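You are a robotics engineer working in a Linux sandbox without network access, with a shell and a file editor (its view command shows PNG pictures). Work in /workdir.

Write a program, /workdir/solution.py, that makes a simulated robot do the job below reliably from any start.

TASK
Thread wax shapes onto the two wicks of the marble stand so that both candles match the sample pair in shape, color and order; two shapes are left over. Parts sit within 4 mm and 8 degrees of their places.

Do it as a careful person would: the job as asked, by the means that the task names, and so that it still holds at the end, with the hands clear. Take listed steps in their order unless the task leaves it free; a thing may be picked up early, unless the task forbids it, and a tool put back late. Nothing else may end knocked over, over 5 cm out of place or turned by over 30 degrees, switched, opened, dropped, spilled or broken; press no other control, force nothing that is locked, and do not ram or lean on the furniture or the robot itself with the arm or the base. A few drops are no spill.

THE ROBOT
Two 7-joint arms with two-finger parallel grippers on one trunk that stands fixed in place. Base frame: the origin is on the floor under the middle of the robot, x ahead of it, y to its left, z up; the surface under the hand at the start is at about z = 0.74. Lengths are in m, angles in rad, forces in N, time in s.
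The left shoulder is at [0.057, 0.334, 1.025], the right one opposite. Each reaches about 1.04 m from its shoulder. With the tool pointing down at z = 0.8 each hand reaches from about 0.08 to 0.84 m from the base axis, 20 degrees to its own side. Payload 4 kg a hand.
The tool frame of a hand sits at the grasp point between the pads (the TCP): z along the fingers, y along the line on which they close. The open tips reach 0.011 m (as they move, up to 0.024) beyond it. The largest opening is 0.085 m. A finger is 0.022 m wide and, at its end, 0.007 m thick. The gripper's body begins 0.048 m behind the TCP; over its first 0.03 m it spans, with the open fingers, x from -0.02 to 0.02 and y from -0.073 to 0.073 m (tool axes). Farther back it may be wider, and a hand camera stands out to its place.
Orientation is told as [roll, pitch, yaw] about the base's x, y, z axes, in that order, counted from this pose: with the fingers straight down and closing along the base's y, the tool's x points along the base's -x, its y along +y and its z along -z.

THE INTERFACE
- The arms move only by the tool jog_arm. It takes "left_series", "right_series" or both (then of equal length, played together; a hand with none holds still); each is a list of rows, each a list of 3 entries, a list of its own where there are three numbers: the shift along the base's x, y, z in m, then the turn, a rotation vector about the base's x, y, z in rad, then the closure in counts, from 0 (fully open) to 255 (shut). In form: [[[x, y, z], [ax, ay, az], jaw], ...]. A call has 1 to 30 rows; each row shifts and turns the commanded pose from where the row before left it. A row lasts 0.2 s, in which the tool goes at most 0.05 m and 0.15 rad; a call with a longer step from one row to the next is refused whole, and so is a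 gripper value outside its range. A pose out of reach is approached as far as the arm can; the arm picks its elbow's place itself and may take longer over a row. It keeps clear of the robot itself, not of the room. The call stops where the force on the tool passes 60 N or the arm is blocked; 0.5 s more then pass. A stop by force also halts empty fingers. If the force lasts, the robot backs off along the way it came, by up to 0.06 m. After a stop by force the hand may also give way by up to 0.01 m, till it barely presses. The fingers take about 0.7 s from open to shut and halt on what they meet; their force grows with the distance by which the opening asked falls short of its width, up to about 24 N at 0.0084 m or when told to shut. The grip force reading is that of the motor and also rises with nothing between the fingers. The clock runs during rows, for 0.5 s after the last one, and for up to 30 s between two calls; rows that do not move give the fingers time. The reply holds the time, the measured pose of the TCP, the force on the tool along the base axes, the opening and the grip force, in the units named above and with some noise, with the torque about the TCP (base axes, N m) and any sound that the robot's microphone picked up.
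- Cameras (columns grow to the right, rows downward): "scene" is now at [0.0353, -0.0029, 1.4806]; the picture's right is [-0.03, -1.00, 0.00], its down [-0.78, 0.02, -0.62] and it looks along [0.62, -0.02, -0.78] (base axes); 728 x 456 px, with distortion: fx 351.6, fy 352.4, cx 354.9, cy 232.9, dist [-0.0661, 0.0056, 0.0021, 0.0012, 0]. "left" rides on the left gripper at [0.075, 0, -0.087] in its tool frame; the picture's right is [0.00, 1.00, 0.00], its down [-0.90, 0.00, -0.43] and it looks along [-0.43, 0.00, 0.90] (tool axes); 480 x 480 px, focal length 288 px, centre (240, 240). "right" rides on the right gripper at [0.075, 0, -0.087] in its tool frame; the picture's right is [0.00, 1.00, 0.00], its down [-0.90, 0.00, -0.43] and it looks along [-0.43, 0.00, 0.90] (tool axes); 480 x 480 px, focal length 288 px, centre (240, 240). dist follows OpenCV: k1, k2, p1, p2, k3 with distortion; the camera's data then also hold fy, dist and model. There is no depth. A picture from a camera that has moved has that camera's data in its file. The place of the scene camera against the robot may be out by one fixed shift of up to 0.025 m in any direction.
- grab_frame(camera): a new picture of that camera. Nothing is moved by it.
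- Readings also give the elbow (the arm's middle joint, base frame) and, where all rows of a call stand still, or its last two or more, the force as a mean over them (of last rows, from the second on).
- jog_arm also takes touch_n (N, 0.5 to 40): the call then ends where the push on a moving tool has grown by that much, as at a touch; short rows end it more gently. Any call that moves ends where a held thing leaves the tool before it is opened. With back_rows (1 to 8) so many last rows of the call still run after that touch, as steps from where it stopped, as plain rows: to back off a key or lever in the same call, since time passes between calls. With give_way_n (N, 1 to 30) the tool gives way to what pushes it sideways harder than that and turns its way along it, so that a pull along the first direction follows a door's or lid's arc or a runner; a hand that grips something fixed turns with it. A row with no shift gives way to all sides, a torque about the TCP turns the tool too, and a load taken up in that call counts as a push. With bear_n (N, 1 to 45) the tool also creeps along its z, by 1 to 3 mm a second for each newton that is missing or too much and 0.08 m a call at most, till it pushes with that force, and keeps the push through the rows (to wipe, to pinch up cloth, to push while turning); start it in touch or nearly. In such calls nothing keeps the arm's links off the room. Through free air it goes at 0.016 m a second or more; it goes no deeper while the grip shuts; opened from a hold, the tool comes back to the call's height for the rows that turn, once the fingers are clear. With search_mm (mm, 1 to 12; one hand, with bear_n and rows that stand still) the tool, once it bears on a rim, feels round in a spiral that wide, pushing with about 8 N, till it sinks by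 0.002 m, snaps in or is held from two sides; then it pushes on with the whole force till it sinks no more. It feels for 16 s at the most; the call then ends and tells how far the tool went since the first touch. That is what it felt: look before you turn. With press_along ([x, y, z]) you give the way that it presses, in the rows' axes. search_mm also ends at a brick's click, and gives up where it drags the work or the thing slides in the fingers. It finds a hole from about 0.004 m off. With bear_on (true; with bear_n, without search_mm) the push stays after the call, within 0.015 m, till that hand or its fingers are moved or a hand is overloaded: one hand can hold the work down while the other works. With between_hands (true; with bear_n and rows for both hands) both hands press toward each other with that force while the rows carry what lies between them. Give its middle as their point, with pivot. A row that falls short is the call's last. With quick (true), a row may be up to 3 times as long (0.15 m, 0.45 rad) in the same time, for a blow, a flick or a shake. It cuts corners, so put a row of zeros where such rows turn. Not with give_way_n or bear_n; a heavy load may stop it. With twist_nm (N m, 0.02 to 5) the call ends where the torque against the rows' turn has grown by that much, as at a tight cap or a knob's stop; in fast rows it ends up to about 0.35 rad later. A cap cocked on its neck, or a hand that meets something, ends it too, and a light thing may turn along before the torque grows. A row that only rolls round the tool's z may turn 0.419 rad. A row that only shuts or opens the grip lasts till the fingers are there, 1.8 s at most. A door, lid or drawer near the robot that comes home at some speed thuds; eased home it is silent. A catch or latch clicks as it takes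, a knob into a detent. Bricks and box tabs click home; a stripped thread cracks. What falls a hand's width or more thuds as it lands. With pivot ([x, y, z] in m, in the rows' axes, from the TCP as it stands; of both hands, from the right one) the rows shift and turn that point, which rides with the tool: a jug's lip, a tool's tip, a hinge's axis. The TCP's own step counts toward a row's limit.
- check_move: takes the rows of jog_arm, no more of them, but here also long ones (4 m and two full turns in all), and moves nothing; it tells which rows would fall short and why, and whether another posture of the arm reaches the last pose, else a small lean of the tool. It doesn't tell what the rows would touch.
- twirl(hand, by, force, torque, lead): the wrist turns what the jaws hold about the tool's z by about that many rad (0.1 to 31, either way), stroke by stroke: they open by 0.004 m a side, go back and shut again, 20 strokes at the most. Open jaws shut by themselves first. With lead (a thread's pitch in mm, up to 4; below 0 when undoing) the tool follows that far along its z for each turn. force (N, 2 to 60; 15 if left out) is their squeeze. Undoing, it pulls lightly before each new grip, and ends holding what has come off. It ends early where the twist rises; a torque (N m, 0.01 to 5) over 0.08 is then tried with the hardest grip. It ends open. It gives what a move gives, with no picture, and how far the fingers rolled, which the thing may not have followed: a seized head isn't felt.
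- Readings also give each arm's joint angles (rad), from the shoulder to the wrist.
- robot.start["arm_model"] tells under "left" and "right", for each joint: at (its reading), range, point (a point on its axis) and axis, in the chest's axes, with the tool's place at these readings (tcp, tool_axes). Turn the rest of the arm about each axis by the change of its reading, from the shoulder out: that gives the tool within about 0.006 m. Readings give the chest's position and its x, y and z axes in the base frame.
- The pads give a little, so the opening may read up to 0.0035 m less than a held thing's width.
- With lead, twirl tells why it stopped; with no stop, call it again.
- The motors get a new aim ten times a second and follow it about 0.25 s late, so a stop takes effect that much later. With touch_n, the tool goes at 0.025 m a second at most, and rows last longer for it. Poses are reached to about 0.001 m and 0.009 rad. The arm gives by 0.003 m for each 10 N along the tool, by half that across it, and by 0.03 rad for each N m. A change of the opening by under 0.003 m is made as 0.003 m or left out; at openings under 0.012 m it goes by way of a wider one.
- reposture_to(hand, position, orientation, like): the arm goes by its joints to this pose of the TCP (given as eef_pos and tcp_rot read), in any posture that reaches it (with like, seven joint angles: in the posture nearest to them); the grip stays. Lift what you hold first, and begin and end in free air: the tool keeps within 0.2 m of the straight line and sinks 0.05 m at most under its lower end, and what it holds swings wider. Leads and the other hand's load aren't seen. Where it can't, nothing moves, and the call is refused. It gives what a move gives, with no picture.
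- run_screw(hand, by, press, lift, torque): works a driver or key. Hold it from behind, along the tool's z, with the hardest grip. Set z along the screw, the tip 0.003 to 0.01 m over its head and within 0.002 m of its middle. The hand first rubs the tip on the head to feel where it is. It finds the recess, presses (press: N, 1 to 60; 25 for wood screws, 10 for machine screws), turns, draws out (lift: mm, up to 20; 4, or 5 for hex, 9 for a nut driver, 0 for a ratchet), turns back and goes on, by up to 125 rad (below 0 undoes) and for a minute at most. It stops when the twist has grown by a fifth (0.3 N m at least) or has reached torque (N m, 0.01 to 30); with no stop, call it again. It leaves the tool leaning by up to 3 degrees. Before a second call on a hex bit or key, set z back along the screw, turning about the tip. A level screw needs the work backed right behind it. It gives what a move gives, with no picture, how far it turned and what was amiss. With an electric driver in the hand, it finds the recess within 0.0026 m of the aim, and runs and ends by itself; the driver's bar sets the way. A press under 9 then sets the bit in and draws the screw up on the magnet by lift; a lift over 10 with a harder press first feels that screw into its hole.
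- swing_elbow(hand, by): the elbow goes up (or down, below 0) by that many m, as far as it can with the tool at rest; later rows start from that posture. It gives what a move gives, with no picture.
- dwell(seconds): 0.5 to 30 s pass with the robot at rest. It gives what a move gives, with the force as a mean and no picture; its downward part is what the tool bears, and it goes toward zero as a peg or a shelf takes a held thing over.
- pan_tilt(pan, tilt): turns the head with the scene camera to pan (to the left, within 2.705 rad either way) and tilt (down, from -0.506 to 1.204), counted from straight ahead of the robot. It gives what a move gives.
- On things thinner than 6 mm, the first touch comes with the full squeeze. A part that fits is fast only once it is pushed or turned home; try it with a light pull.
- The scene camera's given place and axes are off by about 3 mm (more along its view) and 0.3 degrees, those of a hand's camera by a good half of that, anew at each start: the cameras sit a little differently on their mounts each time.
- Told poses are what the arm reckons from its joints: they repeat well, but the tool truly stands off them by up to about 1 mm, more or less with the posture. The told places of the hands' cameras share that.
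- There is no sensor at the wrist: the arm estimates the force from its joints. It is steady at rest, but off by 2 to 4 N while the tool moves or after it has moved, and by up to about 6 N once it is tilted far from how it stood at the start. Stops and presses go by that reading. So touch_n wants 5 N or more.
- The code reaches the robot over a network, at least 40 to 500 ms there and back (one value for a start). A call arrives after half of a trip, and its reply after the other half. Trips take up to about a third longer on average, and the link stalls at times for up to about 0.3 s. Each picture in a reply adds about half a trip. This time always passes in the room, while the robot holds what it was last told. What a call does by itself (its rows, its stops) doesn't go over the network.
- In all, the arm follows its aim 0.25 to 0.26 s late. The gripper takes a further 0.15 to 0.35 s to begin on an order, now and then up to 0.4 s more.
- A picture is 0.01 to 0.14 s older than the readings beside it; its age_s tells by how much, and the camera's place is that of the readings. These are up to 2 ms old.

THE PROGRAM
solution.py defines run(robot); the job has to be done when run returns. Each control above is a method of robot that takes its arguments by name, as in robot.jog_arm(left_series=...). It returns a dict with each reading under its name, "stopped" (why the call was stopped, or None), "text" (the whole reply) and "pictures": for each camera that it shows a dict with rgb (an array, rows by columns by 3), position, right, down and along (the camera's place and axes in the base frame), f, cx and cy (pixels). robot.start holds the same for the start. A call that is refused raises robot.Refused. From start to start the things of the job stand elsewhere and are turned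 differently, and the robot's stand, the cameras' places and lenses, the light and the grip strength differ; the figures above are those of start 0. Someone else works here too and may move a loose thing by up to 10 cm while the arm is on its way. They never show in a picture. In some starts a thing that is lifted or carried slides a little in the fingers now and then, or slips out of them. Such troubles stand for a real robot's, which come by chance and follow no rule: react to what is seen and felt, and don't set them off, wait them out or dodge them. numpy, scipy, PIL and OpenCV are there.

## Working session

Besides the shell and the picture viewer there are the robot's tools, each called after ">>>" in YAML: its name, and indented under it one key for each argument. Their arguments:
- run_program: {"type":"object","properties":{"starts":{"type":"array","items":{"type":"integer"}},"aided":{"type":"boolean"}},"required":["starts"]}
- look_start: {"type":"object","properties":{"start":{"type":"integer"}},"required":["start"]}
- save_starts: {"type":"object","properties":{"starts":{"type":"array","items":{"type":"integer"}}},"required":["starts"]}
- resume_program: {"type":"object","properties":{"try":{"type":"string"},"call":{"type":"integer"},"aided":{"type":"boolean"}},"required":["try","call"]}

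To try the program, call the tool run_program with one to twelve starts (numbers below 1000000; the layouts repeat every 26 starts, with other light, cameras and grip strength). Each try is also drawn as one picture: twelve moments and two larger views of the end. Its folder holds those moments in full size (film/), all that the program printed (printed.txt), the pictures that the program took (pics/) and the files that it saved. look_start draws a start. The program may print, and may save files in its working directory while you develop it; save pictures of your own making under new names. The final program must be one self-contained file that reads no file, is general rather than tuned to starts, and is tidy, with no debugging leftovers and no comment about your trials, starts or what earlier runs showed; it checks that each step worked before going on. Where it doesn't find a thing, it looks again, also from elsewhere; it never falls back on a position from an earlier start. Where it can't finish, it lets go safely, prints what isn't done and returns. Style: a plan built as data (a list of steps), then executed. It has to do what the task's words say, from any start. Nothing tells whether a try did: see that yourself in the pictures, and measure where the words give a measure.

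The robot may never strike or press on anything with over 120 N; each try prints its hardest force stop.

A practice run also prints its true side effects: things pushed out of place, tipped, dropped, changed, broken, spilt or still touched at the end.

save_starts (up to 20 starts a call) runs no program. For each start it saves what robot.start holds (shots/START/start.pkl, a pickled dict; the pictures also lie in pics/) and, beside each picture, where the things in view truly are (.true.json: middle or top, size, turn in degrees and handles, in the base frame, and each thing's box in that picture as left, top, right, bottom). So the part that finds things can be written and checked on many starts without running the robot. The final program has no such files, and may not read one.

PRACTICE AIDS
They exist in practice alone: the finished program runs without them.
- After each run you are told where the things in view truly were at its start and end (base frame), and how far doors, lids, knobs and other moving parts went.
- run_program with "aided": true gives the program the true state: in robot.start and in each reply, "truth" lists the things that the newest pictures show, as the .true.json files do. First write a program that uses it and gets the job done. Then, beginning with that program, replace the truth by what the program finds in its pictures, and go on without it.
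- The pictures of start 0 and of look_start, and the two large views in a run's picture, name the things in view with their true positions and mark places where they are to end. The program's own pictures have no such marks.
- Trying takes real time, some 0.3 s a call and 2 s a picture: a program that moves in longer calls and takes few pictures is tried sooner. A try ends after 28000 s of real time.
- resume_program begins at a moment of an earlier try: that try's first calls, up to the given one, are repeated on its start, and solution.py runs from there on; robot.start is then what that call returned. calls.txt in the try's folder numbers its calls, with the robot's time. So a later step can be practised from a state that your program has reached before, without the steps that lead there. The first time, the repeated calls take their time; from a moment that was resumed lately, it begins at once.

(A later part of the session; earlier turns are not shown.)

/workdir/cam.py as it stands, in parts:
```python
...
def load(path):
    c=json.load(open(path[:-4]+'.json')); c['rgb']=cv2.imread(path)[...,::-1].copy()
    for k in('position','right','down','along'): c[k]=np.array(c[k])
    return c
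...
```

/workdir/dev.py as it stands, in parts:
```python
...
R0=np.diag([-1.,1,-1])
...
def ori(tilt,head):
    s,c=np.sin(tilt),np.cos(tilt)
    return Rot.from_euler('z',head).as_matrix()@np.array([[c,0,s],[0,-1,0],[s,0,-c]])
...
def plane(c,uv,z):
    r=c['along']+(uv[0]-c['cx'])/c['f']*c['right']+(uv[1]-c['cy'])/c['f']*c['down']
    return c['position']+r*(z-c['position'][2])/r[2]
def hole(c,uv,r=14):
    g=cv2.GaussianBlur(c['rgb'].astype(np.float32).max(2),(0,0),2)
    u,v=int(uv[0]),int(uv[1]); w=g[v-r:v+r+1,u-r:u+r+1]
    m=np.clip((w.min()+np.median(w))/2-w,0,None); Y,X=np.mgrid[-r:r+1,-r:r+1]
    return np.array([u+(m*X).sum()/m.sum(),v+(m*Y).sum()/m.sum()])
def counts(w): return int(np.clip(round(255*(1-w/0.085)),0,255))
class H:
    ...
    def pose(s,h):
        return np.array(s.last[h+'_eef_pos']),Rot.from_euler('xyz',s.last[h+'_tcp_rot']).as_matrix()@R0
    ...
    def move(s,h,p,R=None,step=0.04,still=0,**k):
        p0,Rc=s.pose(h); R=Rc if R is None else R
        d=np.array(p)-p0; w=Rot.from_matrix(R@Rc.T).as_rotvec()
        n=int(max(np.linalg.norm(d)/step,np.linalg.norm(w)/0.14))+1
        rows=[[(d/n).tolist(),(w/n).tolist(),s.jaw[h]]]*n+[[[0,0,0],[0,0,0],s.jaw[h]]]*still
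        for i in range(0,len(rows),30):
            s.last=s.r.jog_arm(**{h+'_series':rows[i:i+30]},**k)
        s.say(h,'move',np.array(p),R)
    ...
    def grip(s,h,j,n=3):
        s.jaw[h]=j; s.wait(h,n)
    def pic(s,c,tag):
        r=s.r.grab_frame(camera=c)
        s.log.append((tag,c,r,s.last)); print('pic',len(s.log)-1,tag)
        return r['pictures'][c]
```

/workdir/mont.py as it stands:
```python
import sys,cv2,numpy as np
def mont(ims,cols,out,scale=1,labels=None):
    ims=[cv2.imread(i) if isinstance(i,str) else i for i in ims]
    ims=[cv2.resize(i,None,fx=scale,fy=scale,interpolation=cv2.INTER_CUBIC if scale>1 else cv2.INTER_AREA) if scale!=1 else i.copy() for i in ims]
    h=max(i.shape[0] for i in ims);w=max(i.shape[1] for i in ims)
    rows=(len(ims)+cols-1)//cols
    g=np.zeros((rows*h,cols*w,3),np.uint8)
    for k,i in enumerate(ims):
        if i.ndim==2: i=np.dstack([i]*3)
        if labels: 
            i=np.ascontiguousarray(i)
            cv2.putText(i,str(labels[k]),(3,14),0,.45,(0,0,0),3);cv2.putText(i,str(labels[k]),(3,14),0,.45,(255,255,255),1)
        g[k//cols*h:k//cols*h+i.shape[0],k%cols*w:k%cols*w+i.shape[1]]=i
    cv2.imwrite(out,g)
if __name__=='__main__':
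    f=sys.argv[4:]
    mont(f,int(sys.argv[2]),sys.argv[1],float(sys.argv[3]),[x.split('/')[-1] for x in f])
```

```bash
cd /workdir; cut -c1-230 runs/005_start0/printed.txt | head -75; cat > showlog.py <<'E'
import sys,pickle
from mont import mont
log=pickle.load(open(sys.argv[1]+'/log.pkl','rb'))
idx=[int(a) for a in sys.argv[4:]] or range(len(log))
mont([log[i][2]['pictures'][log[i][1]]['rgb'][:, -480:,::-1] if log[i][1]!='scene' else log[i][2]['pictures']['scene']['rgb'][:,100:580,::-1] for i in idx],int(sys.argv[2]),'v/a.png',float(sys.argv[3]),[f'{i} {log[i][0]}' for i in idx])
E
python showlog.py runs/005_start0 4 0.9 0 1 2 3 4 5 7 8 12 14 15 17 22 24 25 27
```

```text
move t 3.5 pos [ 0.3999 -0.4484  1.0495] err [-0.1  1.6 -0.5] [0.   0.   0.11] F [0.8, -1.9, 0.3] w 0.0851 0.1 None [-1.293, 0.391, -1.323, 1.676, 0.386, 1.381, 3.056] []
move t 6.3 pos [0.45   0.3494 1.0499] err [ 0.  -0.6 -0.1] [-0.11  0.01  0.06] F [0.7, -1.3, -1.7] w 0.0851 0.1 None [-0.663, 0.298, -0.81, 1.593, 0.218, 1.346, 1.47] []
move t 9.1 pos [0.4501 0.351  1.0507] err [0.1 1.  0.7] [ 0.04  0.28 -0.11] F [-1.0, -0.2, -0.7] w 0.0851 0.0 None [-0.44, 0.246, -0.492, 1.592, 0.119, 1.339, 0.077] []
wait t 10.1 pos [0.4501 0.3512 1.0505] err None None F [-0.8, 0.2, -0.5] w 0.0851 0.1 None [-0.442, 0.246, -0.492, 1.593, 0.119, 1.339, 0.079] []
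wait t 11.0 pos [0.4501 0.3512 1.0505] err None None F [-1.0, -0.1, -0.5] w 0.0851 0.0 None [-0.442, 0.246, -0.492, 1.593, 0.119, 1.339, 0.079] []
{'stopped': None, 'text': 'left hand would fall short: row 1 (row 1: joint 4, 6 at its end (1 is at the shoulder); short by 0.337 m and 0.0 rad; no clear posture reaches the last pose from here)', 'left hand would fall short': 'ro
===== orange wax cube
move t 13.2 pos [0.6576 0.3447 0.9492] err [ 0.2 -0.3 -0.8] [-0.05  0.12  0.21] F [-1.6, 1.6, -2.6] w 0.0851 0.1 None [0.36, 0.478, 0.302, 1.82, 0.607, 0.34, -1.075] []
wait t 14.9 pos [0.6576 0.3452 0.9493] err None None F [-1.7, 1.1, -3.0] w 0.0524 0.1 None [0.361, 0.478, 0.305, 1.822, 0.609, 0.337, -1.077] []
move t 16.3 pos [0.6574 0.3448 0.8102] err [-0.  -0.2  0.2] [ 0.03 -0.29 -0.2 ] F [-0.9, 0.5, -1.9] w 0.0524 0.1 None [0.565, 0.824, 0.63, 1.948, 0.59, -0.112, -1.26] []
wait t 17.3 pos [0.6573 0.3447 0.8106] err None None F [-0.3, 0.8, -1.6] w 0.0524 0.1 None [0.564, 0.822, 0.628, 1.948, 0.592, -0.11, -1.258] []
pic 0 orange wax cube
seen [0.6608 0.3481 0.766 ] [0.662 0.347 0.753]
move t 19.4 pos [0.6576 0.3447 0.767 ] err [ 0.2 -0.3 -0.5] [ 0.03 -0.29 -0.2 ] F [-1.1, 0.8, -1.5] w 0.0524 0.0 None [0.588, 0.948, 0.668, 1.95, 0.52, -0.216, -1.262] []
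pic 1 down
wait t 21.3 pos [0.6577 0.3447 0.7673] err None None F [-0.5, 1.7, -1.0] w 0.0319 23.2 None [0.579, 0.941, 0.656, 1.943, 0.531, -0.199, -1.262] []
pic 2 gripped
move t 23.1 pos [0.6569 0.345  0.9504] err [-0.5  0.   0.4] [-0.46 -0.07  0.03] F [-0.8, 0.8, -2.6] w 0.0319 23.6 None [0.342, 0.471, 0.284, 1.826, 0.616, 0.337, -1.082] []
pic 3 lifted
move t 25.2 pos [0.6092 0.0907 0.9491] err [-0.1  0.2 -0.9] [ 0.38 -0.26  0.06] F [0.5, 0.4, -2.5] w 0.0319 23.6 None [0.688, 0.461, 0.19, 1.841, 0.693, 0.302, -1.052] []
move t 26.4 pos [0.6089 0.0906 0.9148] err [-0.4  0.1 -0.2] [-0.2   0.32  0.02] F [0.1, 2.0, -1.4] w 0.0319 23.9 None [0.733, 0.524, 0.269, 1.881, 0.723, 0.194, -1.115] []
pic 4 behind
off [-0.0043  0.0032 -0.0015]
move t 27.9 pos [0.659  0.0828 0.9149] err [ 0.6 -0.  -0.1] [-0.12 -0.26  0.07] F [-0.7, 0.3, -2.8] w 0.0319 23.6 None [0.592, 0.599, 0.127, 1.724, 0.735, 0.265, -1.07] []
wait t 28.9 pos [0.6591 0.083  0.9148] err None None F [-0.8, 0.5, -3.1] w 0.0319 23.6 None [0.592, 0.599, 0.127, 1.724, 0.735, 0.265, -1.07] []
pic 5 over
pic 6 over
move t 30.7 pos [0.6588 0.0825 0.9056] err [ 0.4 -0.3 10.6] [-0.24 -0.6   0.11] F [-0.2, 2.0, -2.0] w 0.0319 23.8 stopped in row 5 (left hand): the force on the tool changed by as much as was asked; the commanded pose now lies on 
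pic 7 thread
wait t 32.6 pos [0.6588 0.0825 0.9056] err None None F [-0.2, 1.9, -2.2] w 0.0481 0.1 None [0.623, 0.616, 0.173, 1.74, 0.745, 0.225, -1.1] []
pic 8 open
move t 33.9 pos [0.6589 0.0829 0.9498] err [ 0.5  0.1 -0.2] [-0.19 -0.08 -0.  ] F [0.1, 0.0, -3.0] w 0.0481 0.0 None [0.525, 0.545, 0.031, 1.679, 0.674, 0.37, -0.972] []
pic 9 up
===== green wax ball
move t 37.2 pos [0.7426 0.3968 0.9498] err [-0.4 -1.2 -0.2] [ 0.09  0.07 -0.08] F [0.4, 0.9, -1.2] w 0.0481 0.0 None [-0.41, 0.649, -0.443, 1.56, 0.539, 0.354, -0.309] []
wait t 39.5 pos [0.7427 0.3978 0.9499] err None None F [0.2, 0.7, -1.7] w 0.058 0.0 None [-0.414, 0.651, -0.447, 1.559, 0.539, 0.354, -0.305] []
move t 40.9 pos [0.7432 0.3983 0.8103] err [0.2 0.3 0.3] [-0.   -0.04 -0.09] F [0.2, 0.9, -1.0] w 0.058 0.0 None [-0.213, 0.841, -0.117, 1.672, 0.576, -0.028, -0.414] []
wait t 41.9 pos [0.7428 0.3987 0.8104] err None None F [0.0, 0.5, -0.9] w 0.058 0.0 None [-0.213, 0.84, -0.115, 1.672, 0.576, -0.024, -0.414] []
pic 10 green wax ball
seen [0.747  0.3998 0.772 ] [0.748 0.398 0.756]
move t 44.0 pos [0.7424 0.3977 0.7668] err [-0.6 -0.3 -0.7] [ 0.09  0.07 -0.02] F [-0.6, 0.7, -2.0] w 0.058 0.0 None [-0.155, 0.92, -0.028, 1.677, 0.543, -0.129, -0.414] []
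pic 11 down
wait t 45.9 pos [0.7425 0.3978 0.7672] err None None F [-0.5, 0.8, -1.5] w 0.0372 22.9 None [-0.157, 0.918, -0.028, 1.677, 0.543, -0.129, -0.414] []
pic 12 gripped
move t 47.8 pos [0.7435 0.3973 0.9504] err [ 0.5 -0.7  0.4] [ 0.09  0.07 -0.02] F [0.4, 0.6, -2.3] w 0.0372 22.9 None [-0.417, 0.653, -0.456, 1.555, 0.553, 0.36, -0.319] []
pic 13 lifted
move t 50.2 pos [0.6089 0.091  0.9505] err [-0.4  0.5  0.5] [-0.01 -0.1   0.02] F [-0.4, 0.6, -2.4] w 0.0372 22.3 None [0.641, 0.456, 0.131, 1.841, 0.742, 0.314, -1.093] []
move t 51.4 pos [0.6097 0.0904 0.9147] err [ 0.4 -0.1 -0.3] [-0.14 -0.09  0.03] F [-1.4, 0.1, -1.6] w 0.0372 22.7 None [0.726, 0.524, 0.255, 1.885, 0.803, 0.195, -1.194] []
pic 14 behind
off [-0.0051 -0.0012  0.0045]
move t 52.9 pos [0.6591 0.0869 0.9146] err [-0.1 -0.3 -0.4] [-0.18  0.03 -0.12] F [0.2, 0.9, -2.3] w 0.0372 22.8 None [0.569, 0.597, 0.108, 1.728, 0.742, 0.267, -1.065] []
wait t 53.9 pos [0.6591 0.087  0.9148] err None None F [0.2, 1.2, -2.4] w 0.0372 23.1 None [0.569, 0.595, 0.108, 1.728, 0.742, 0.267, -1.065] []
pic 15 over
pic 16 over
move t 55.7 pos [0.6606 0.0872 0.9047] err [1.4 0.  9.7] [-0.56 -0.22 -0.  ] F [-0.3, 0.8, -2.7] w 0.0372 22.9 stopped in row 5 (left hand): the force on the tool changed by as much as was asked; the commanded pose now lies on the
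pic 17 thread
wait t 57.8 pos [0.6603 0.0871 0.9053] err None None F [-0.7, 1.1, -2.2] w 0.054 0.1 None [0.592, 0.613, 0.148, 1.742, 0.749, 0.223, -1.089] []
pic 18 open
move t 59.1 pos [0.659  0.087  0.9502] err [-0.2 -0.2  0.2] [ 0.4  -0.09 -0.12] F [-0.4, 0.3, -2.6] w 0.0536 0.0 None [0.513, 0.543, 0.021, 1.681, 0.684, 0.377, -0.969] []
pic 19 up
===== white wax cone
move t 61.3 pos [0.4967 0.1903 0.9499] err [-0.2  0.4 -0.1] [-0.23 -0.06  0.3 ] F [0.7, 0.8, -2.2] w 0.0536 0.0 None [-0.935, 0.66, -1.325, 2.133, 0.667, 0.328, 0.164] []
wait t 62.9 pos [0.4967 0.1903 0.9499] err None None F [0.8, 1.1, -1.8] w 0.0597 0.1 None [-0.935, 0.661, -1.326, 2.131, 0.665, 0.332, 0.166] []
move t 64.2 pos [0.497  0.1903 0.8103] err [0.1 0.4 0.3] [-0.22  0.11 -0.5 ] F [0.7, 0.2, -0.9] w 0.0597 0.1 None [-0.463, 0.749, -0.586, 2.264, 0.771, -0.23, 0.204] []
wait t 65.2 pos [0.497  0.1907 0.8105] err None None F [0.9, 0.4, -0.7] w 0.0597 0.0 None [-0.459, 0.745, -0.583, 2.264, 0.766, -0.229, 0.204] []
pic 20 white wax cone
seen [0.4997 0.1867 0.77  ] [0.5   0.186 0.755]
move t 67.3 pos [0.4969 0.1894 0.7667] err [ 0.  -0.5 -0.8] [0.03 0.26 0.11] F [-0.2, 0.3, -1.0] w 0.0597 0.0 None [-0.33, 0.836, -0.412, 2.276, 0.691, -0.389, 0.302] []
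pic 21 down
wait t 69.4 pos [0.4968 0.1894 0.7669] err None None F [0.0, 0.3, -1.0] w 0.0395 23.4 None [-0.323, 0.836, -0.4, 2.283, 0.684, -0.408, 0.312] []
pic 22 gripped
move t 71.3 pos [0.4966 0.1896 0.9503] err [-0.3 -0.3  0.3] [0.   0.29 0.19] F [0.5, 1.1, -2.8] w 0.0395 24.0 None [-0.93, 0.656, -1.323, 2.124, 0.648, 0.339, 0.18] []
pic 23 lifted
move t 74.4 pos [0.6101 0.0919 0.9482] err [ 0.8  1.4 -1.8] [ 0.1   0.12 -0.31] F [-0.5, 0.8, -1.6] w 0.0395 24.3 None [0.618, 0.461, 0.108, 1.84, 0.754, 0.314, -1.093] []
move t 76.3 pos [0.6087 0.0894 0.9163] err [-0.6 -1.1  1.3] [-0.09  0.02  0.18] F [0.3, 1.2, -2.1] w 0.0395 23.9 None [0.719, 0.52, 0.237, 1.88, 0.817, 0.213, -1.211] []
```

View /workdir/v/a.png

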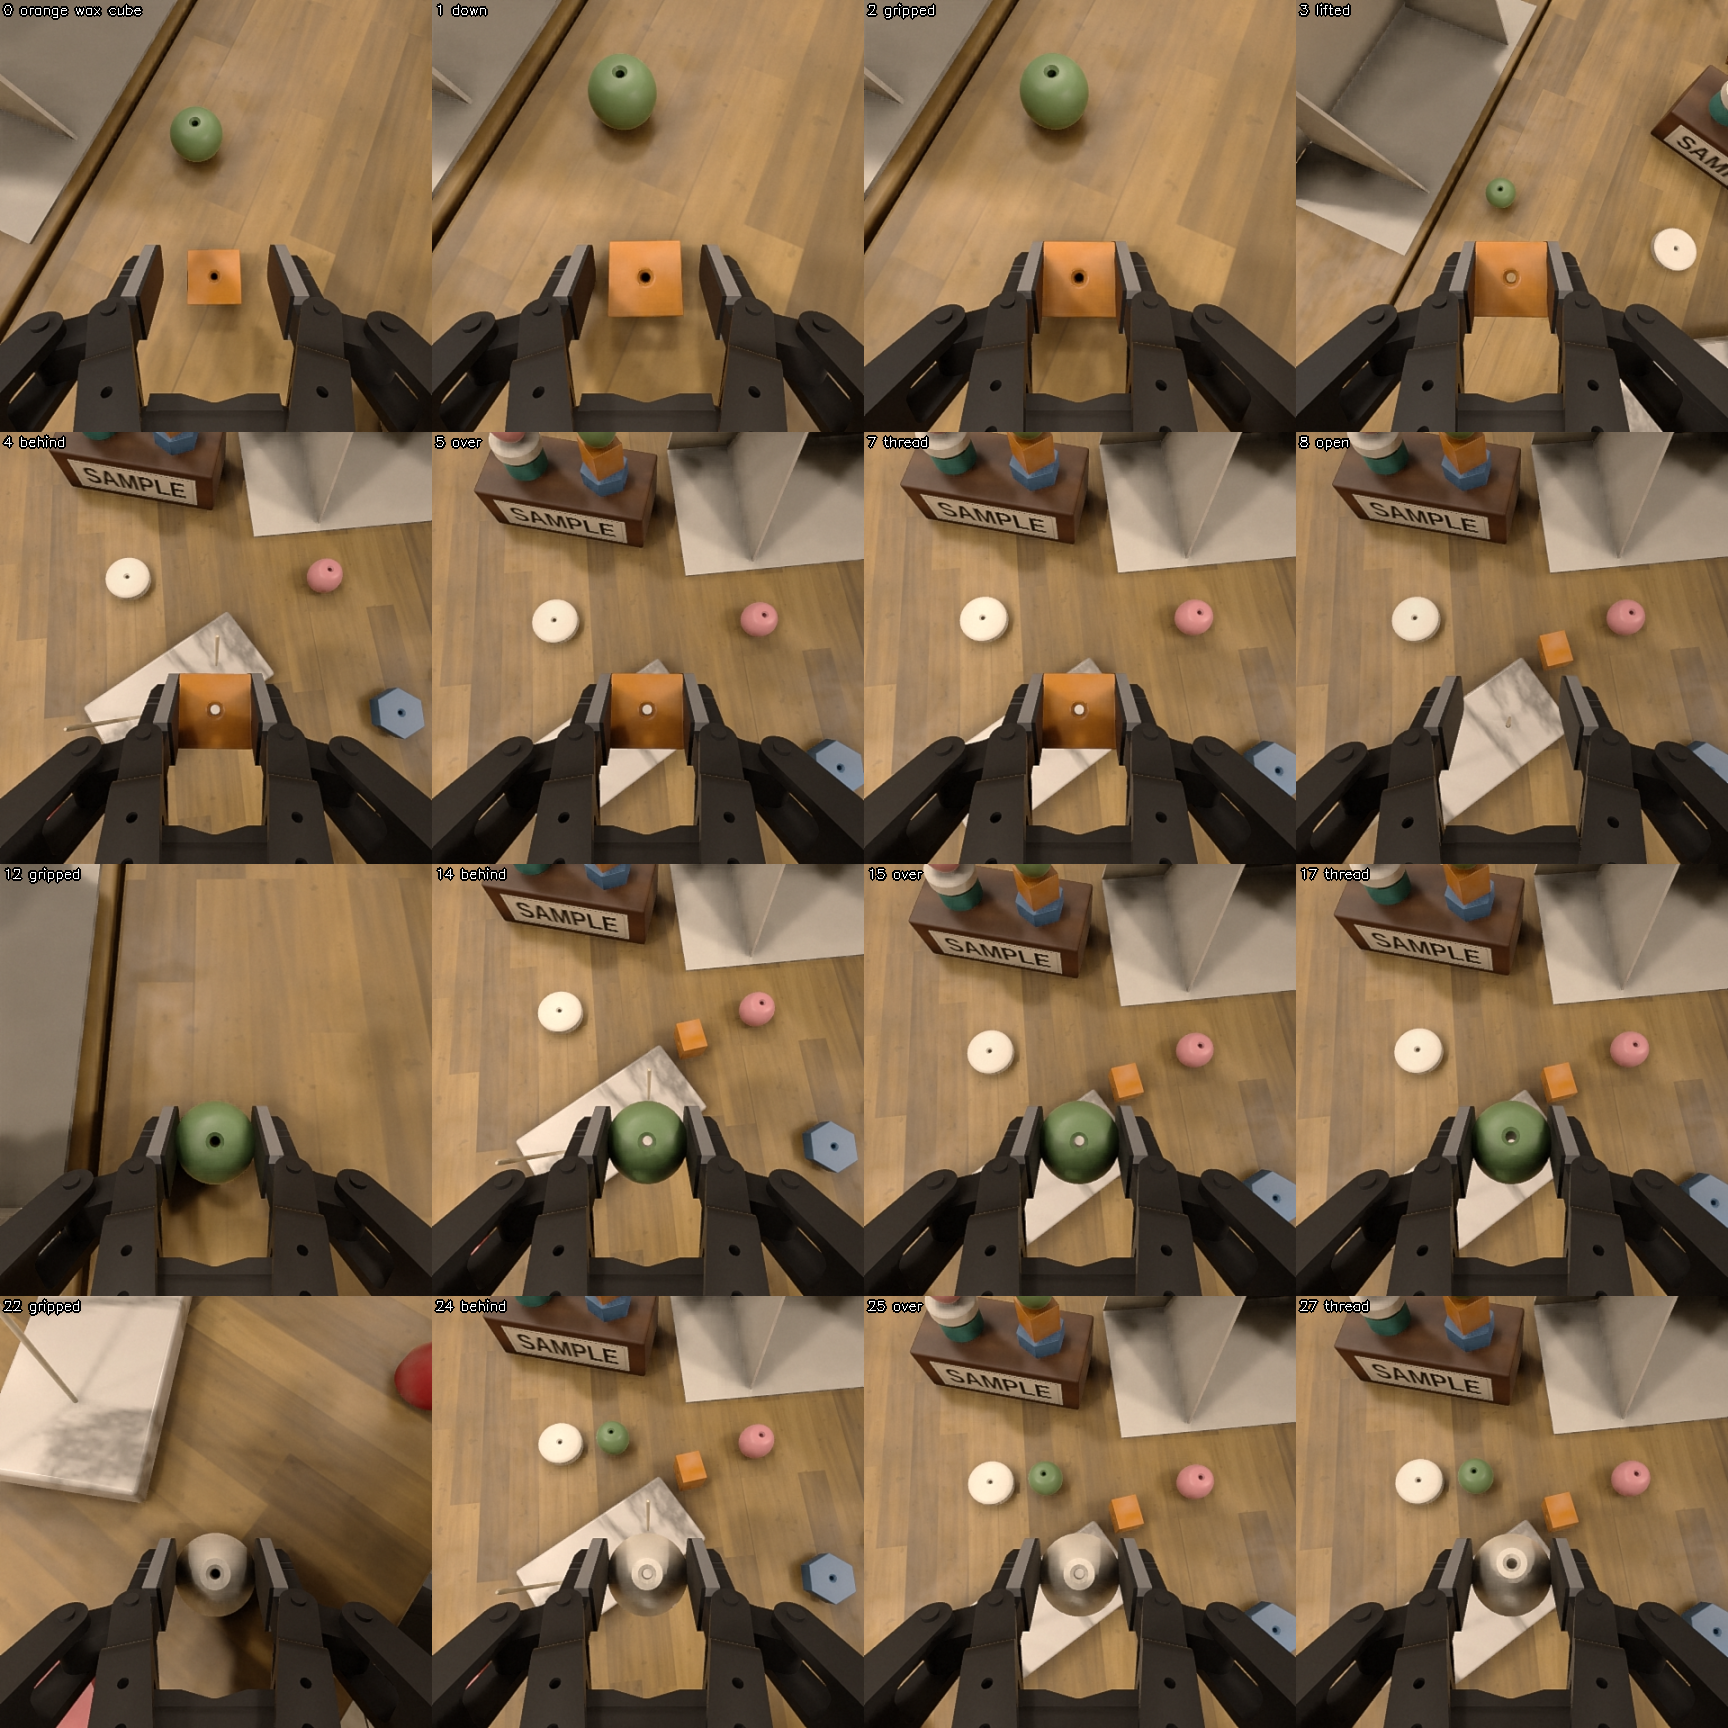

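```bash
cd /workdir; cat > solution.py <<'E'
import sys; sys.path.insert(0,'/workdir')
from dev import *
def run(robot):
    T={t['name']:t for t in robot.start['truth']}
    h=H(robot); L='left'
    h.move('right',[0.40,-0.45,1.05])
    th=np.radians(38)
    for a in (1.5,3.0):
        h.move(L,[0.45,0.35,1.05],Rot.from_euler('z',a).as_matrix()@R0)
    wick=np.array([0.6541,0.0860]); top=0.762
    print(robot.check_move(left_series=[[[0.6,0,0],[0,0,0],0]]))
    print(robot.check_move(left_series=[[[0.1,0,0],[0,0,0],0]]))
    for n,head,w,ht,err in (('white wax disc',-0.6,0.051,0.013,(0,0)),('orange wax cube',np.radians(24),0.032,0.026,(0,0.0025)),('green wax ball',0,0.038,0.032,(0.002,0)),('white wax cone',-0.9,0.04,0.03,(0,0))):
        print('=====',n)
        c=np.array(T[n]['centre']); f=np.array([np.cos(head),np.sin(head),0]); R=ori(th,head)
        p=np.array([c[0],c[1],0.95])-0.005*f
        h.move(L,p,R); h.grip(L,counts(w+0.02))
        p=np.array([c[0],c[1],0.80])-0.005*f;h.move(L,p,R)
        if 'disc' in n:
            h.move(L,p-[0,0,0.05],R,step=0.002,touch_n=6); h.pic(L,'touch')
        p[2]=0.7665; h.move(L,p,R,step=0.01,still=2)
        h.grip(L,counts(w-0.012),4); im=h.pic(L,'gripped')
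        q,Rq=h.pose(L); P=plane(im,hole(im,(238,307)),0.74+ht); off=Rq.T@(P-q); print('off',off,P-q)
        p[2]=0.95; h.move(L,p,R)
        head=-0.1; f=np.array([np.cos(head),np.sin(head),0]); R=ori(th,head)
        p=np.array([*wick,0.95])-0.055*f; h.move(L,p,R)
        p[2]=0.912; h.move(L,p,R,still=2); im=h.pic(L,'behind')
        o=R@off
        p=np.array([wick[0]-o[0]+err[0],wick[1]-o[1]+err[1],0.912]); h.move(L,p,R,still=2);h.move(L,p,R,still=2); h.pic(L,'over')
        goal=max(top+0.0265+0.001,0.79)
        for dz in (0.008,0.008,0.01,0.02,0.04,0.04):
            if p[2]<goal+1e-6: break
            p[2]=max(goal,p[2]-dz); h.move(L,p,R,step=0.004,still=2,touch_n=8); h.pic(L,'thread')
            if h.last['stopped']: break
        h.pic('scene','seated')
        h.grip(L,counts(w+0.016),4); h.pic(L,'open')
        p[2]=0.95; h.move(L,p,R,step=0.02); h.pic(L,'up')
        top+=ht
    h.move(L,[0.52,0.1,0.93],ori(np.radians(70),-0.1));h.pic(L,'end')
    pickle.dump(h.log,open('log.pkl','wb'))
E
```

```text
(no output)
```

>>> run_program:
  starts: [0]
  aided: true

```text
start 0: the program ran to its end; ended at 146 s after 123 calls; force stops 0; side effects: none; picture: runs/006_start0/film.png
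truly, at the start (base frame, m): marble candle stand middle [0.634, 0.123, 0.819], turned -61.0 degrees; teal wax drum middle [0.672, -0.341, 0.75], turned -27.0 degrees; white wax disc middle [0.771, 0.177, 0.747], turned 179.0 degrees; pink wax ball middle [0.747, -0.05, 0.756], turned 2.0 degrees; yellow wax hexagon middle [0.765, -0.245, 0.748], turned 175.0 degrees; purple wax disc middle [0.528, -0.381, 0.747], turned -20.0 degrees; red wax cone middle [0.469, 0.014, 0.755], turned -78.0 degrees; blue wax hexagon middle [0.588, -0.1, 0.748], turned 143.0 degrees; orange wax cube middle [0.662, 0.347, 0.753], turned -21.0 degrees; green wax ball middle [0.748, 0.398, 0.756], turned -165.0 degrees; white wax cone middle [0.5, 0.186, 0.755], turned 33.0 degrees; red wax drum middle [0.521, 0.273, 0.75], turned -29.0 degrees; yellow wax ball middle [0.616, -0.188, 0.756], turned -64.0 degrees
truly, at the end (base frame, m): marble candle stand middle [0.633, 0.124, 0.819], turned -60.0 degrees; teal wax drum middle [0.672, -0.341, 0.75], turned -27.0 degrees; white wax disc middle [0.655, 0.086, 0.769], turned -152.0 degrees; pink wax ball middle [0.747, -0.05, 0.756], turned 2.0 degrees; yellow wax hexagon middle [0.765, -0.245, 0.748], turned 175.0 degrees; purple wax disc middle [0.528, -0.381, 0.747], turned -20.0 degrees; red wax cone middle [0.469, 0.014, 0.755], turned -78.0 degrees; blue wax hexagon middle [0.588, -0.1, 0.748], turned 143.0 degrees; orange wax cube middle [0.655, 0.085, 0.788], turned -52.0 degrees; green wax ball middle [0.656, 0.084, 0.817], turned -172.0 degrees; white wax cone middle [0.656, 0.084, 0.848], turned 80.0 degrees; red wax drum middle [0.521, 0.273, 0.75], turned -29.0 degrees; yellow wax ball middle [0.616, -0.188, 0.756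], turned -64.0 degrees; sample candle pair middle [0.929, 0.146, 0.834], turned -107.0 degrees
395 24.2 None [-0.476, 0.908, -0.614, 2.272, 0.316, -0.314, 0.74] []
pic 35 gripped
off [ 0.0051 -0.001   0.0002] [ 0.0033 -0.0026  0.003 ]
move t 124.5 pos [0.496  0.19   0.9495] err [-0.9  0.1 -0.5] [-0.05  0.36  0.01] F [-0.6, -0.1, -2.6] w 0.0395 24.1 None [-0.883, 0.56, -1.189, 2.128, 0.22, 0.284, 0.592] []
move t 127.0 pos [0.6004 0.0919 0.9504] err [1.  0.4 0.4] [ 0.38 -0.26 -0.23] F [0.0, 1.5, -2.4] w 0.0395 24.3 None [0.899, 0.466, 0.473, 1.878, 0.26, 0.237, -0.663] []
move t 128.1 pos [0.5991 0.0913 0.9121] err [-0.3 -0.2  0.1] [-0.06  0.31  0.07] F [-0.2, 1.1, -2.1] w 0.0395 23.7 None [0.894, 0.536, 0.478, 1.92, 0.246, 0.134, -0.686] []
pic 36 behind
move t 129.6 pos [0.6497 0.0851 0.9121] err [-0.2 -0.4  0.1] [-0.1  -0.09  0.07] F [-0.4, 0.5, -2.0] w 0.0395 23.7 None [0.761, 0.604, 0.374, 1.763, 0.232, 0.194, -0.634] []
move t 130.8 pos [0.6497 0.086  0.9121] err [-0.2  0.5  0.1] [-0.1  -0.09  0.07] F [-0.2, -0.3, -2.0] w 0.0395 24.2 None [0.757, 0.604, 0.372, 1.765, 0.232, 0.192, -0.632] []
pic 37 over
move t 132.5 pos [0.65   0.0856 0.9037] err [ 0.1  0.1 -0.3] [-0.1  -0.09  0.07] F [-0.6, -0.8, 0.0] w 0.0395 23.8 None [0.763, 0.62, 0.377, 1.772, 0.23, 0.171, -0.637] []
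pic 38 thread
move t 134.0 pos [0.6504 0.0853 0.8959] err [ 0.5 -0.2 -0.1] [-0.01 -0.1   0.14] F [-0.1, 0.7, -1.4] w 0.0395 23.5 None [0.764, 0.635, 0.38, 1.777, 0.229, 0.152, -0.641] []
pic 39 thread
move t 135.7 pos [0.6499 0.0859 0.8864] err [-0.   0.4  0.4] [ 0.06  0.18 -0.11] F [1.4, 1.1, -2.4] w 0.0395 23.2 None [0.759, 0.651, 0.377, 1.782, 0.227, 0.133, -0.639] []
pic 40 thread
move t 138.0 pos [0.6502 0.0855 0.8663] err [0.3 0.  0.3] [ 0.06  0.18 -0.06] F [1.4, 3.1, -0.1] w 0.0395 23.6 None [0.768, 0.691, 0.393, 1.798, 0.218, 0.082, -0.651] []
pic 41 thread
move t 139.5 pos [0.6503 0.0854 0.8606] err [ 0.4 -0.1  0.1] [ 0.01  0.07 -0.09] F [1.9, 3.5, -0.4] w 0.0395 24.1 None [0.771, 0.703, 0.396, 1.801, 0.216, 0.065, -0.653] []
pic 42 thread
pic 43 seated
wait t 141.5 pos [0.6499 0.0848 0.86  ] err None None F [-0.1, 1.7, -2.2] w 0.0557 0.1 None [0.775, 0.705, 0.398, 1.803, 0.215, 0.063, -0.654] []
pic 44 open
move t 143.2 pos [0.6495 0.0855 0.9496] err [-0.4  0.  -0.4] [ 0.01  0.07 -0.09] F [1.0, 0.2, -3.5] w 0.0557 0.0 None [0.744, 0.539, 0.346, 1.717, 0.223, 0.302, -0.59] []
pic 45 up
move t 145.9 pos [0.52   0.0996 0.9296] err [ 0.  -0.4 -0.4] [-0.17  0.12  0.11] F [0.2, 1.2, -3.3] w 0.0557 0.0 None [1.614, 1.016, 1.131, 2.487, -0.159, -0.784, -0.934] []
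pic 46 end
```

```bash
cd /workdir; sed -e 's/None \[-\?[0-9].*//' runs/006_start0/printed.txt | cut -c1-330 | head -100 | grep -v '^pic'; python showlog.py runs/006_start0 4 0.9 1 2 3 4 7 8 10 11 14 15 20 22 25 26 36 46
```

```text
move t 2.8 pos [ 0.4002 -0.4505  1.0505] err [ 0.2 -0.5  0.5] [ 0.17 -0.23  0.11] F [1.2, -0.3, -0.4] w 0.0851 0.0 
move t 5.6 pos [0.45   0.3498 1.0497] err [ 0.  -0.2 -0.3] [-0.11  0.01 -0.23] F [-0.3, -1.2, -1.1] w 0.0851 0.0 
move t 8.3 pos [0.4499 0.3508 1.05  ] err [-0.1  0.8  0. ] [-0.25  0.27  0.29] F [0.2, -0.2, -0.9] w 0.0851 0.0 
{'stopped': None, 'text': 'left hand would fall short: row 1 (row 1: joint 4, 6 at its end (1 is at the shoulder); short by 0.338 m and 0.0 rad; no clear posture reaches the last pose from here)', 'left hand would fall short': 'row 1 (row 1: joint 4, 6 at its end (1 is at the shoulder); short by 0.338 m and 0.0 rad; no clear pos
{'stopped': None, 'text': 'every row is in reach', 'every row is in reach': '', 'truth': [{'name': 'marble candle stand', 'centre': [0.634, 0.123, 0.819], 'size': [0.18, 0.085, 0.159], 'yaw': -61.0, 'tilt': 0, 'foot_top_z': [0.74, 0.899]}, {'name': 'teal wax drum', 'centre': [0.672, -0.341, 0.75], 'size': [0.046, 0.046, 0.02], '
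===== white wax disc
move t 11.2 pos [0.7671 0.1785 0.9496] err [ 0.2 -1.3 -0.4] [ 0.23 -0.07  0.08] F [-0.3, 0.7, -1.5] w 0.0851 0.1 
wait t 12.8 pos [0.7671 0.1788 0.9496] err None None F [-0.2, 0.1, -1.2] w 0.0712 0.1 
move t 14.3 pos [0.7671 0.1799 0.7998] err [ 0.2  0.1 -0.2] [ 0.18  0.03 -0.56] F [-0.4, 0.1, -2.1] w 0.0712 0.0 
move t 19.8 pos [0.7675 0.1806 0.7591] err [0.6 0.8 9.1] [-0.23 -0.1   0.2 ] F [-0.1, -0.5, -0.5] w 0.0716 0.2 stopped in row 25 (left hand): the force on the tool changed by as much as was asked; the commanded pose now lies on the row's line, as far along as the tool got [-0.197, 1.084, -0.496, 1.45, 0.33, 0.113, 0.354] ["stopp
move t 21.1 pos [0.7665 0.1795 0.7666] err [-0.4 -0.3  0.1] [-0.31 -0.05  0.13] F [-0.5, -0.1, -3.7] w 0.0712 0.0 
wait t 22.9 pos [0.7664 0.1795 0.7666] err None None F [-0.7, -0.2, -3.8] w 0.05 23.6 
off [-0.005  -0.001   0.0134] [ 0.0041 -0.0017 -0.0136]
move t 24.6 pos [0.7663 0.18   0.9493] err [-0.6  0.2 -0.7] [ 0.17  0.25 -0.09] F [0.7, 0.5, -2.8] w 0.05 23.3 
move t 26.5 pos [0.6004 0.0919 0.9503] err [1.  0.4 0.3] [-0.01 -0.1   0.14] F [0.0, 1.1, -2.0] w 0.05 23.0 
move t 27.7 pos [0.5993 0.0909 0.9116] err [-0.1 -0.6 -0.4] [-0.01 -0.1   0.02] F [0.9, 1.1, -1.2] w 0.05 22.8 
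move t 29.2 pos [0.6497 0.0858 0.9126] err [-0.   0.4  0.6] [ 0.18 -0.01 -0.35] F [0.2, -0.5, -2.9] w 0.05 23.4 
move t 30.4 pos [0.6496 0.0854 0.9113] err [-0.1 -0.  -0.7] [ 0.18 -0.01  0.16] F [0.0, 0.8, -2.5] w 0.05 23.8 
move t 31.9 pos [0.6499 0.0852 0.9048] err [ 0.2 -0.2  0.8] [-0.31  0.04  0.18] F [-0.2, 2.1, -1.4] w 0.05 23.4 
move t 33.6 pos [0.6496 0.0853 0.8955] err [-0.1 -0.1 -0.5] [ 0.14 -0.   -0.39] F [0.1, 0.4, -1.5] w 0.05 23.9 
move t 35.3 pos [0.6497 0.0854 0.8861] err [-0.  -0.   0.1] [ 0.14 -0.    0.13] F [0.9, 0.4, -0.5] w 0.05 23.1 
move t 37.6 pos [0.6495 0.0855 0.8651] err [-0.2  0.1 -0.9] [-0.31  0.04  0.18] F [-0.3, 0.8, -1.1] w 0.05 23.5 
move t 40.7 pos [0.6496 0.0855 0.8266] err [-0.1  0.1  0.6] [ 0.14 -0.   -0.27] F [-0.3, 1.5, -0.6] w 0.05 23.3 
move t 43.8 pos [0.6496 0.0857 0.7899] err [-0.1  0.3 -0.1] [ 0.14 -0.    0.24] F [0.3, 1.4, -2.0] w 0.05 23.3 
wait t 45.8 pos [0.6496 0.0857 0.7901] err None None F [0.3, 1.5, -1.8] w 0.0673 0.1 
move t 48.1 pos [0.6485 0.086  0.9501] err [-1.2  0.6  0.1] [ 0.14 -0.    0.13] F [0.5, 1.4, -3.0] w 0.0673 0.1 
===== orange wax cube
move t 50.2 pos [0.6579 0.3451 0.9496] err [ 0.5  0.1 -0.4] [-0.37 -0.28 -0.08] F [-0.4, -0.5, -1.9] w 0.0673 0.0 
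wait t 51.7 pos [0.6579 0.3446 0.9498] err None None F [-0.1, 0.6, -2.0] w 0.0521 0.1 
move t 53.1 pos [0.658  0.3455 0.8   ] err [0.6 0.5 0. ] [ 0.18  0.16 -0.13] F [0.3, 1.7, -1.6] w 0.0521 0.1 
move t 54.9 pos [0.6576 0.3446 0.7667] err [ 0.2 -0.4  0.2] [-0.21 -0.08 -0.08] F [-1.3, 0.2, -1.6] w 0.0521 0.1 
wait t 56.7 pos [0.6576 0.3446 0.7666] err None None F [-1.2, 0.1, -1.7] w 0.0319 23.6 
off [ 0.0031 -0.0011  0.0032] [ 0.0036  0.0027 -0.0006]
move t 59.1 pos [0.6577 0.3444 0.9492] err [ 0.3 -0.6 -0.8] [ 0.17 -0.16  0.28] F [0.6, 1.5, -2.5] w 0.0319 24.3 
move t 61.9 pos [0.5991 0.092  0.9511] err [-0.3  0.5  1.1] [ 0.09  0.   -0.19] F [1.0, 1.9, -3.5] w 0.0319 23.7 
move t 63.0 pos [0.6001 0.0926 0.9119] err [ 0.7  1.1 -0.1] [ 0.1   0.06 -0.19] F [-0.1, 0.1, -1.9] w 0.0319 23.9 
move t 64.5 pos [0.6496 0.0877 0.9121] err [-0.  -0.2  0.1] [-0.07  0.19  0.3 ] F [-0.4, 1.2, -2.0] w 0.0319 23.9 
move t 65.7 pos [0.6497 0.0878 0.9123] err [ 0.1 -0.1  0.3] [-0.13  0.08 -0.2 ] F [0.0, 0.8, -2.3] w 0.0319 24.0 
move t 67.4 pos [0.6493 0.0877 0.9033] err [-0.3 -0.2 -0.7] [-0.12 -0.26 -0.16] F [-0.3, 0.4, -1.7] w 0.0319 23.8 
move t 68.9 pos [0.6502 0.0858 0.8969] err [ 0.6 -2.1  0.9] [ 0.14 -0.    0.01] F [0.4, -2.3, -0.8] w 0.0319 23.2 
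move t 70.6 pos [0.6498 0.0862 0.8883] err [ 0.2 -1.7  2.3] [-0.12 -0.26 -0.05] F [1.6, -3.6, 0.5] w 0.0319 24.0 
move t 72.9 pos [0.6507 0.0866 0.8651] err [ 1.1 -1.3 -0.9] [-0.11 -0.21 -0.05] F [2.3, -4.0, 1.2] w 0.0319 23.5 
move t 75.6 pos [0.6499 0.0881 0.8345] err [0.3 0.2 8.5] [0.02 0.18 0.2 ] F [0.3, -0.3, -2.8] w 0.0319 23.8 stopped in row 10 (left hand): the force on the tool changed by as much as was asked; the commanded pose now lies on the row's line, as far along as the tool got [0.773, 0.757, 0.407, 1.819, 0.246, 0.0, -0.707] ["stopped i
wait t 77.6 pos [0.6498 0.0882 0.835 ] err None None F [0.3, 0.8, -2.6] w 0.0481 0.0 
move t 79.5 pos [0.6493 0.0875 0.9501] err [-0.3 -0.4  0.1] [-0.07  0.25  0.18] F [-0.4, 1.3, -2.6] w 0.0481 0.0 
===== green wax ball
move t 82.0 pos [0.7437 0.3977 0.9501] err [ 0.7 -0.3  0.1] [-0.23 -0.22 -0.38] F [-1.0, 0.4, -2.1] w 0.0481 0.1 
wait t 83.6 pos [0.7433 0.398  0.9509] err None None F [0.3, 0.6, -1.9] w 0.058 0.0 
move t 85.1 pos [0.7433 0.3983 0.7998] err [ 0.3  0.3 -0.2] [ 0.32 -0.1   0.21] F [0.2, 0.7, -2.0] w 0.058 0.1 
move t 86.9 pos [0.7428 0.3977 0.7664] err [-0.2 -0.3 -0.1] [-0.05  0.07 -0.24] F [-0.2, 0.7, -1.3] w 0.058 0.0 
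wait t 88.8 pos [0.7429 0.3976 0.7666] err None None F [-0.3, 0.6, -1.1] w 0.0372 23.2 
off [ 0.0065 -0.0009 -0.0018] [0.0041 0.0009 0.0054]
move t 91.3 pos [0.7428 0.3977 0.9491] err [-0.2 -0.3 -0.9] [-0.    0.01  0.26] F [0.1, 0.1, -2.3] w 0.0372 23.0 
move t 94.4 pos [0.5996 0.0927 0.9507] err [0.2 1.2 0.7] [0.02 0.18 0.02] F [0.9, 1.4, -2.5] w 0.0372 22.9 
move t 96.4 pos [0.5996 0.0902 0.9118] err [ 0.2 -1.3 -0.2] [-0.02 -0.16  0.02] F [0.4, 1.0, -2.0] w 0.0372 22.8 
move t 97.9 pos [0.6519 0.0857 0.912 ] err [-0.1  0.2  0. ] [-0.02 -0.16  0.02] F [-1.3, 1.2, -3.1] w 0.0372 22.4 
move t 99.0 pos [0.652  0.0858 0.9119] err [ 0.   0.3 -0.1] [0.03 0.3  0.02] F [-1.3, 1.9, -2.5] w 0.0372 23.5 
move t 100.5 pos [0.6519 0.0855 0.9039] err [-0.1  0.  -0.1] [-0.01 -0.1  -0.26] F [0.6, 1.2, -2.9] w 0.0372 22.8 
move t 102.0 pos [0.6515 0.0863 0.8956] err [-0.5  0.8 -0.4] [ 0.08 -0.11 -0.31] F [-0.6, 3.6, -0.2] w 0.0372 23.2 
move t 103.7 pos [0.6518 0.0864 0.8869] err [-0.2  0.9  0.9] [0.23 0.05 0.43] F [-2.4, 4.2, -0.3] w 0.0372 23.4 
move t 106.0 pos [0.6513 0.0858 0.8657] err [-0.7  0.3 -0.3] [-0.3   0.16  0.18] F [-2.2, 5.8, 0.7] w 0.0372 23.0 
move t 109.1 pos [0.6522 0.0856 0.8281] err [ 0.2  0.1 -0.4] [-0.11 -0.21 -0.16] F [-3.2, 4.7, 0.3] w 0.0372 23.4 
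wait t 111.8 pos [0.6519 0.0855 0.828 ] err None None F [-0.9, 0.7, -1.5] w 0.0536 0.1 
move t 113.9 pos [0.6533 0.0828 0.9503] err [ 1.3 -2.7  0.3] [-0.16 -0.2  -0.2 ] F [0.6, 1.7, -2.1] w 0.0536 0.1 
===== white wax cone
```

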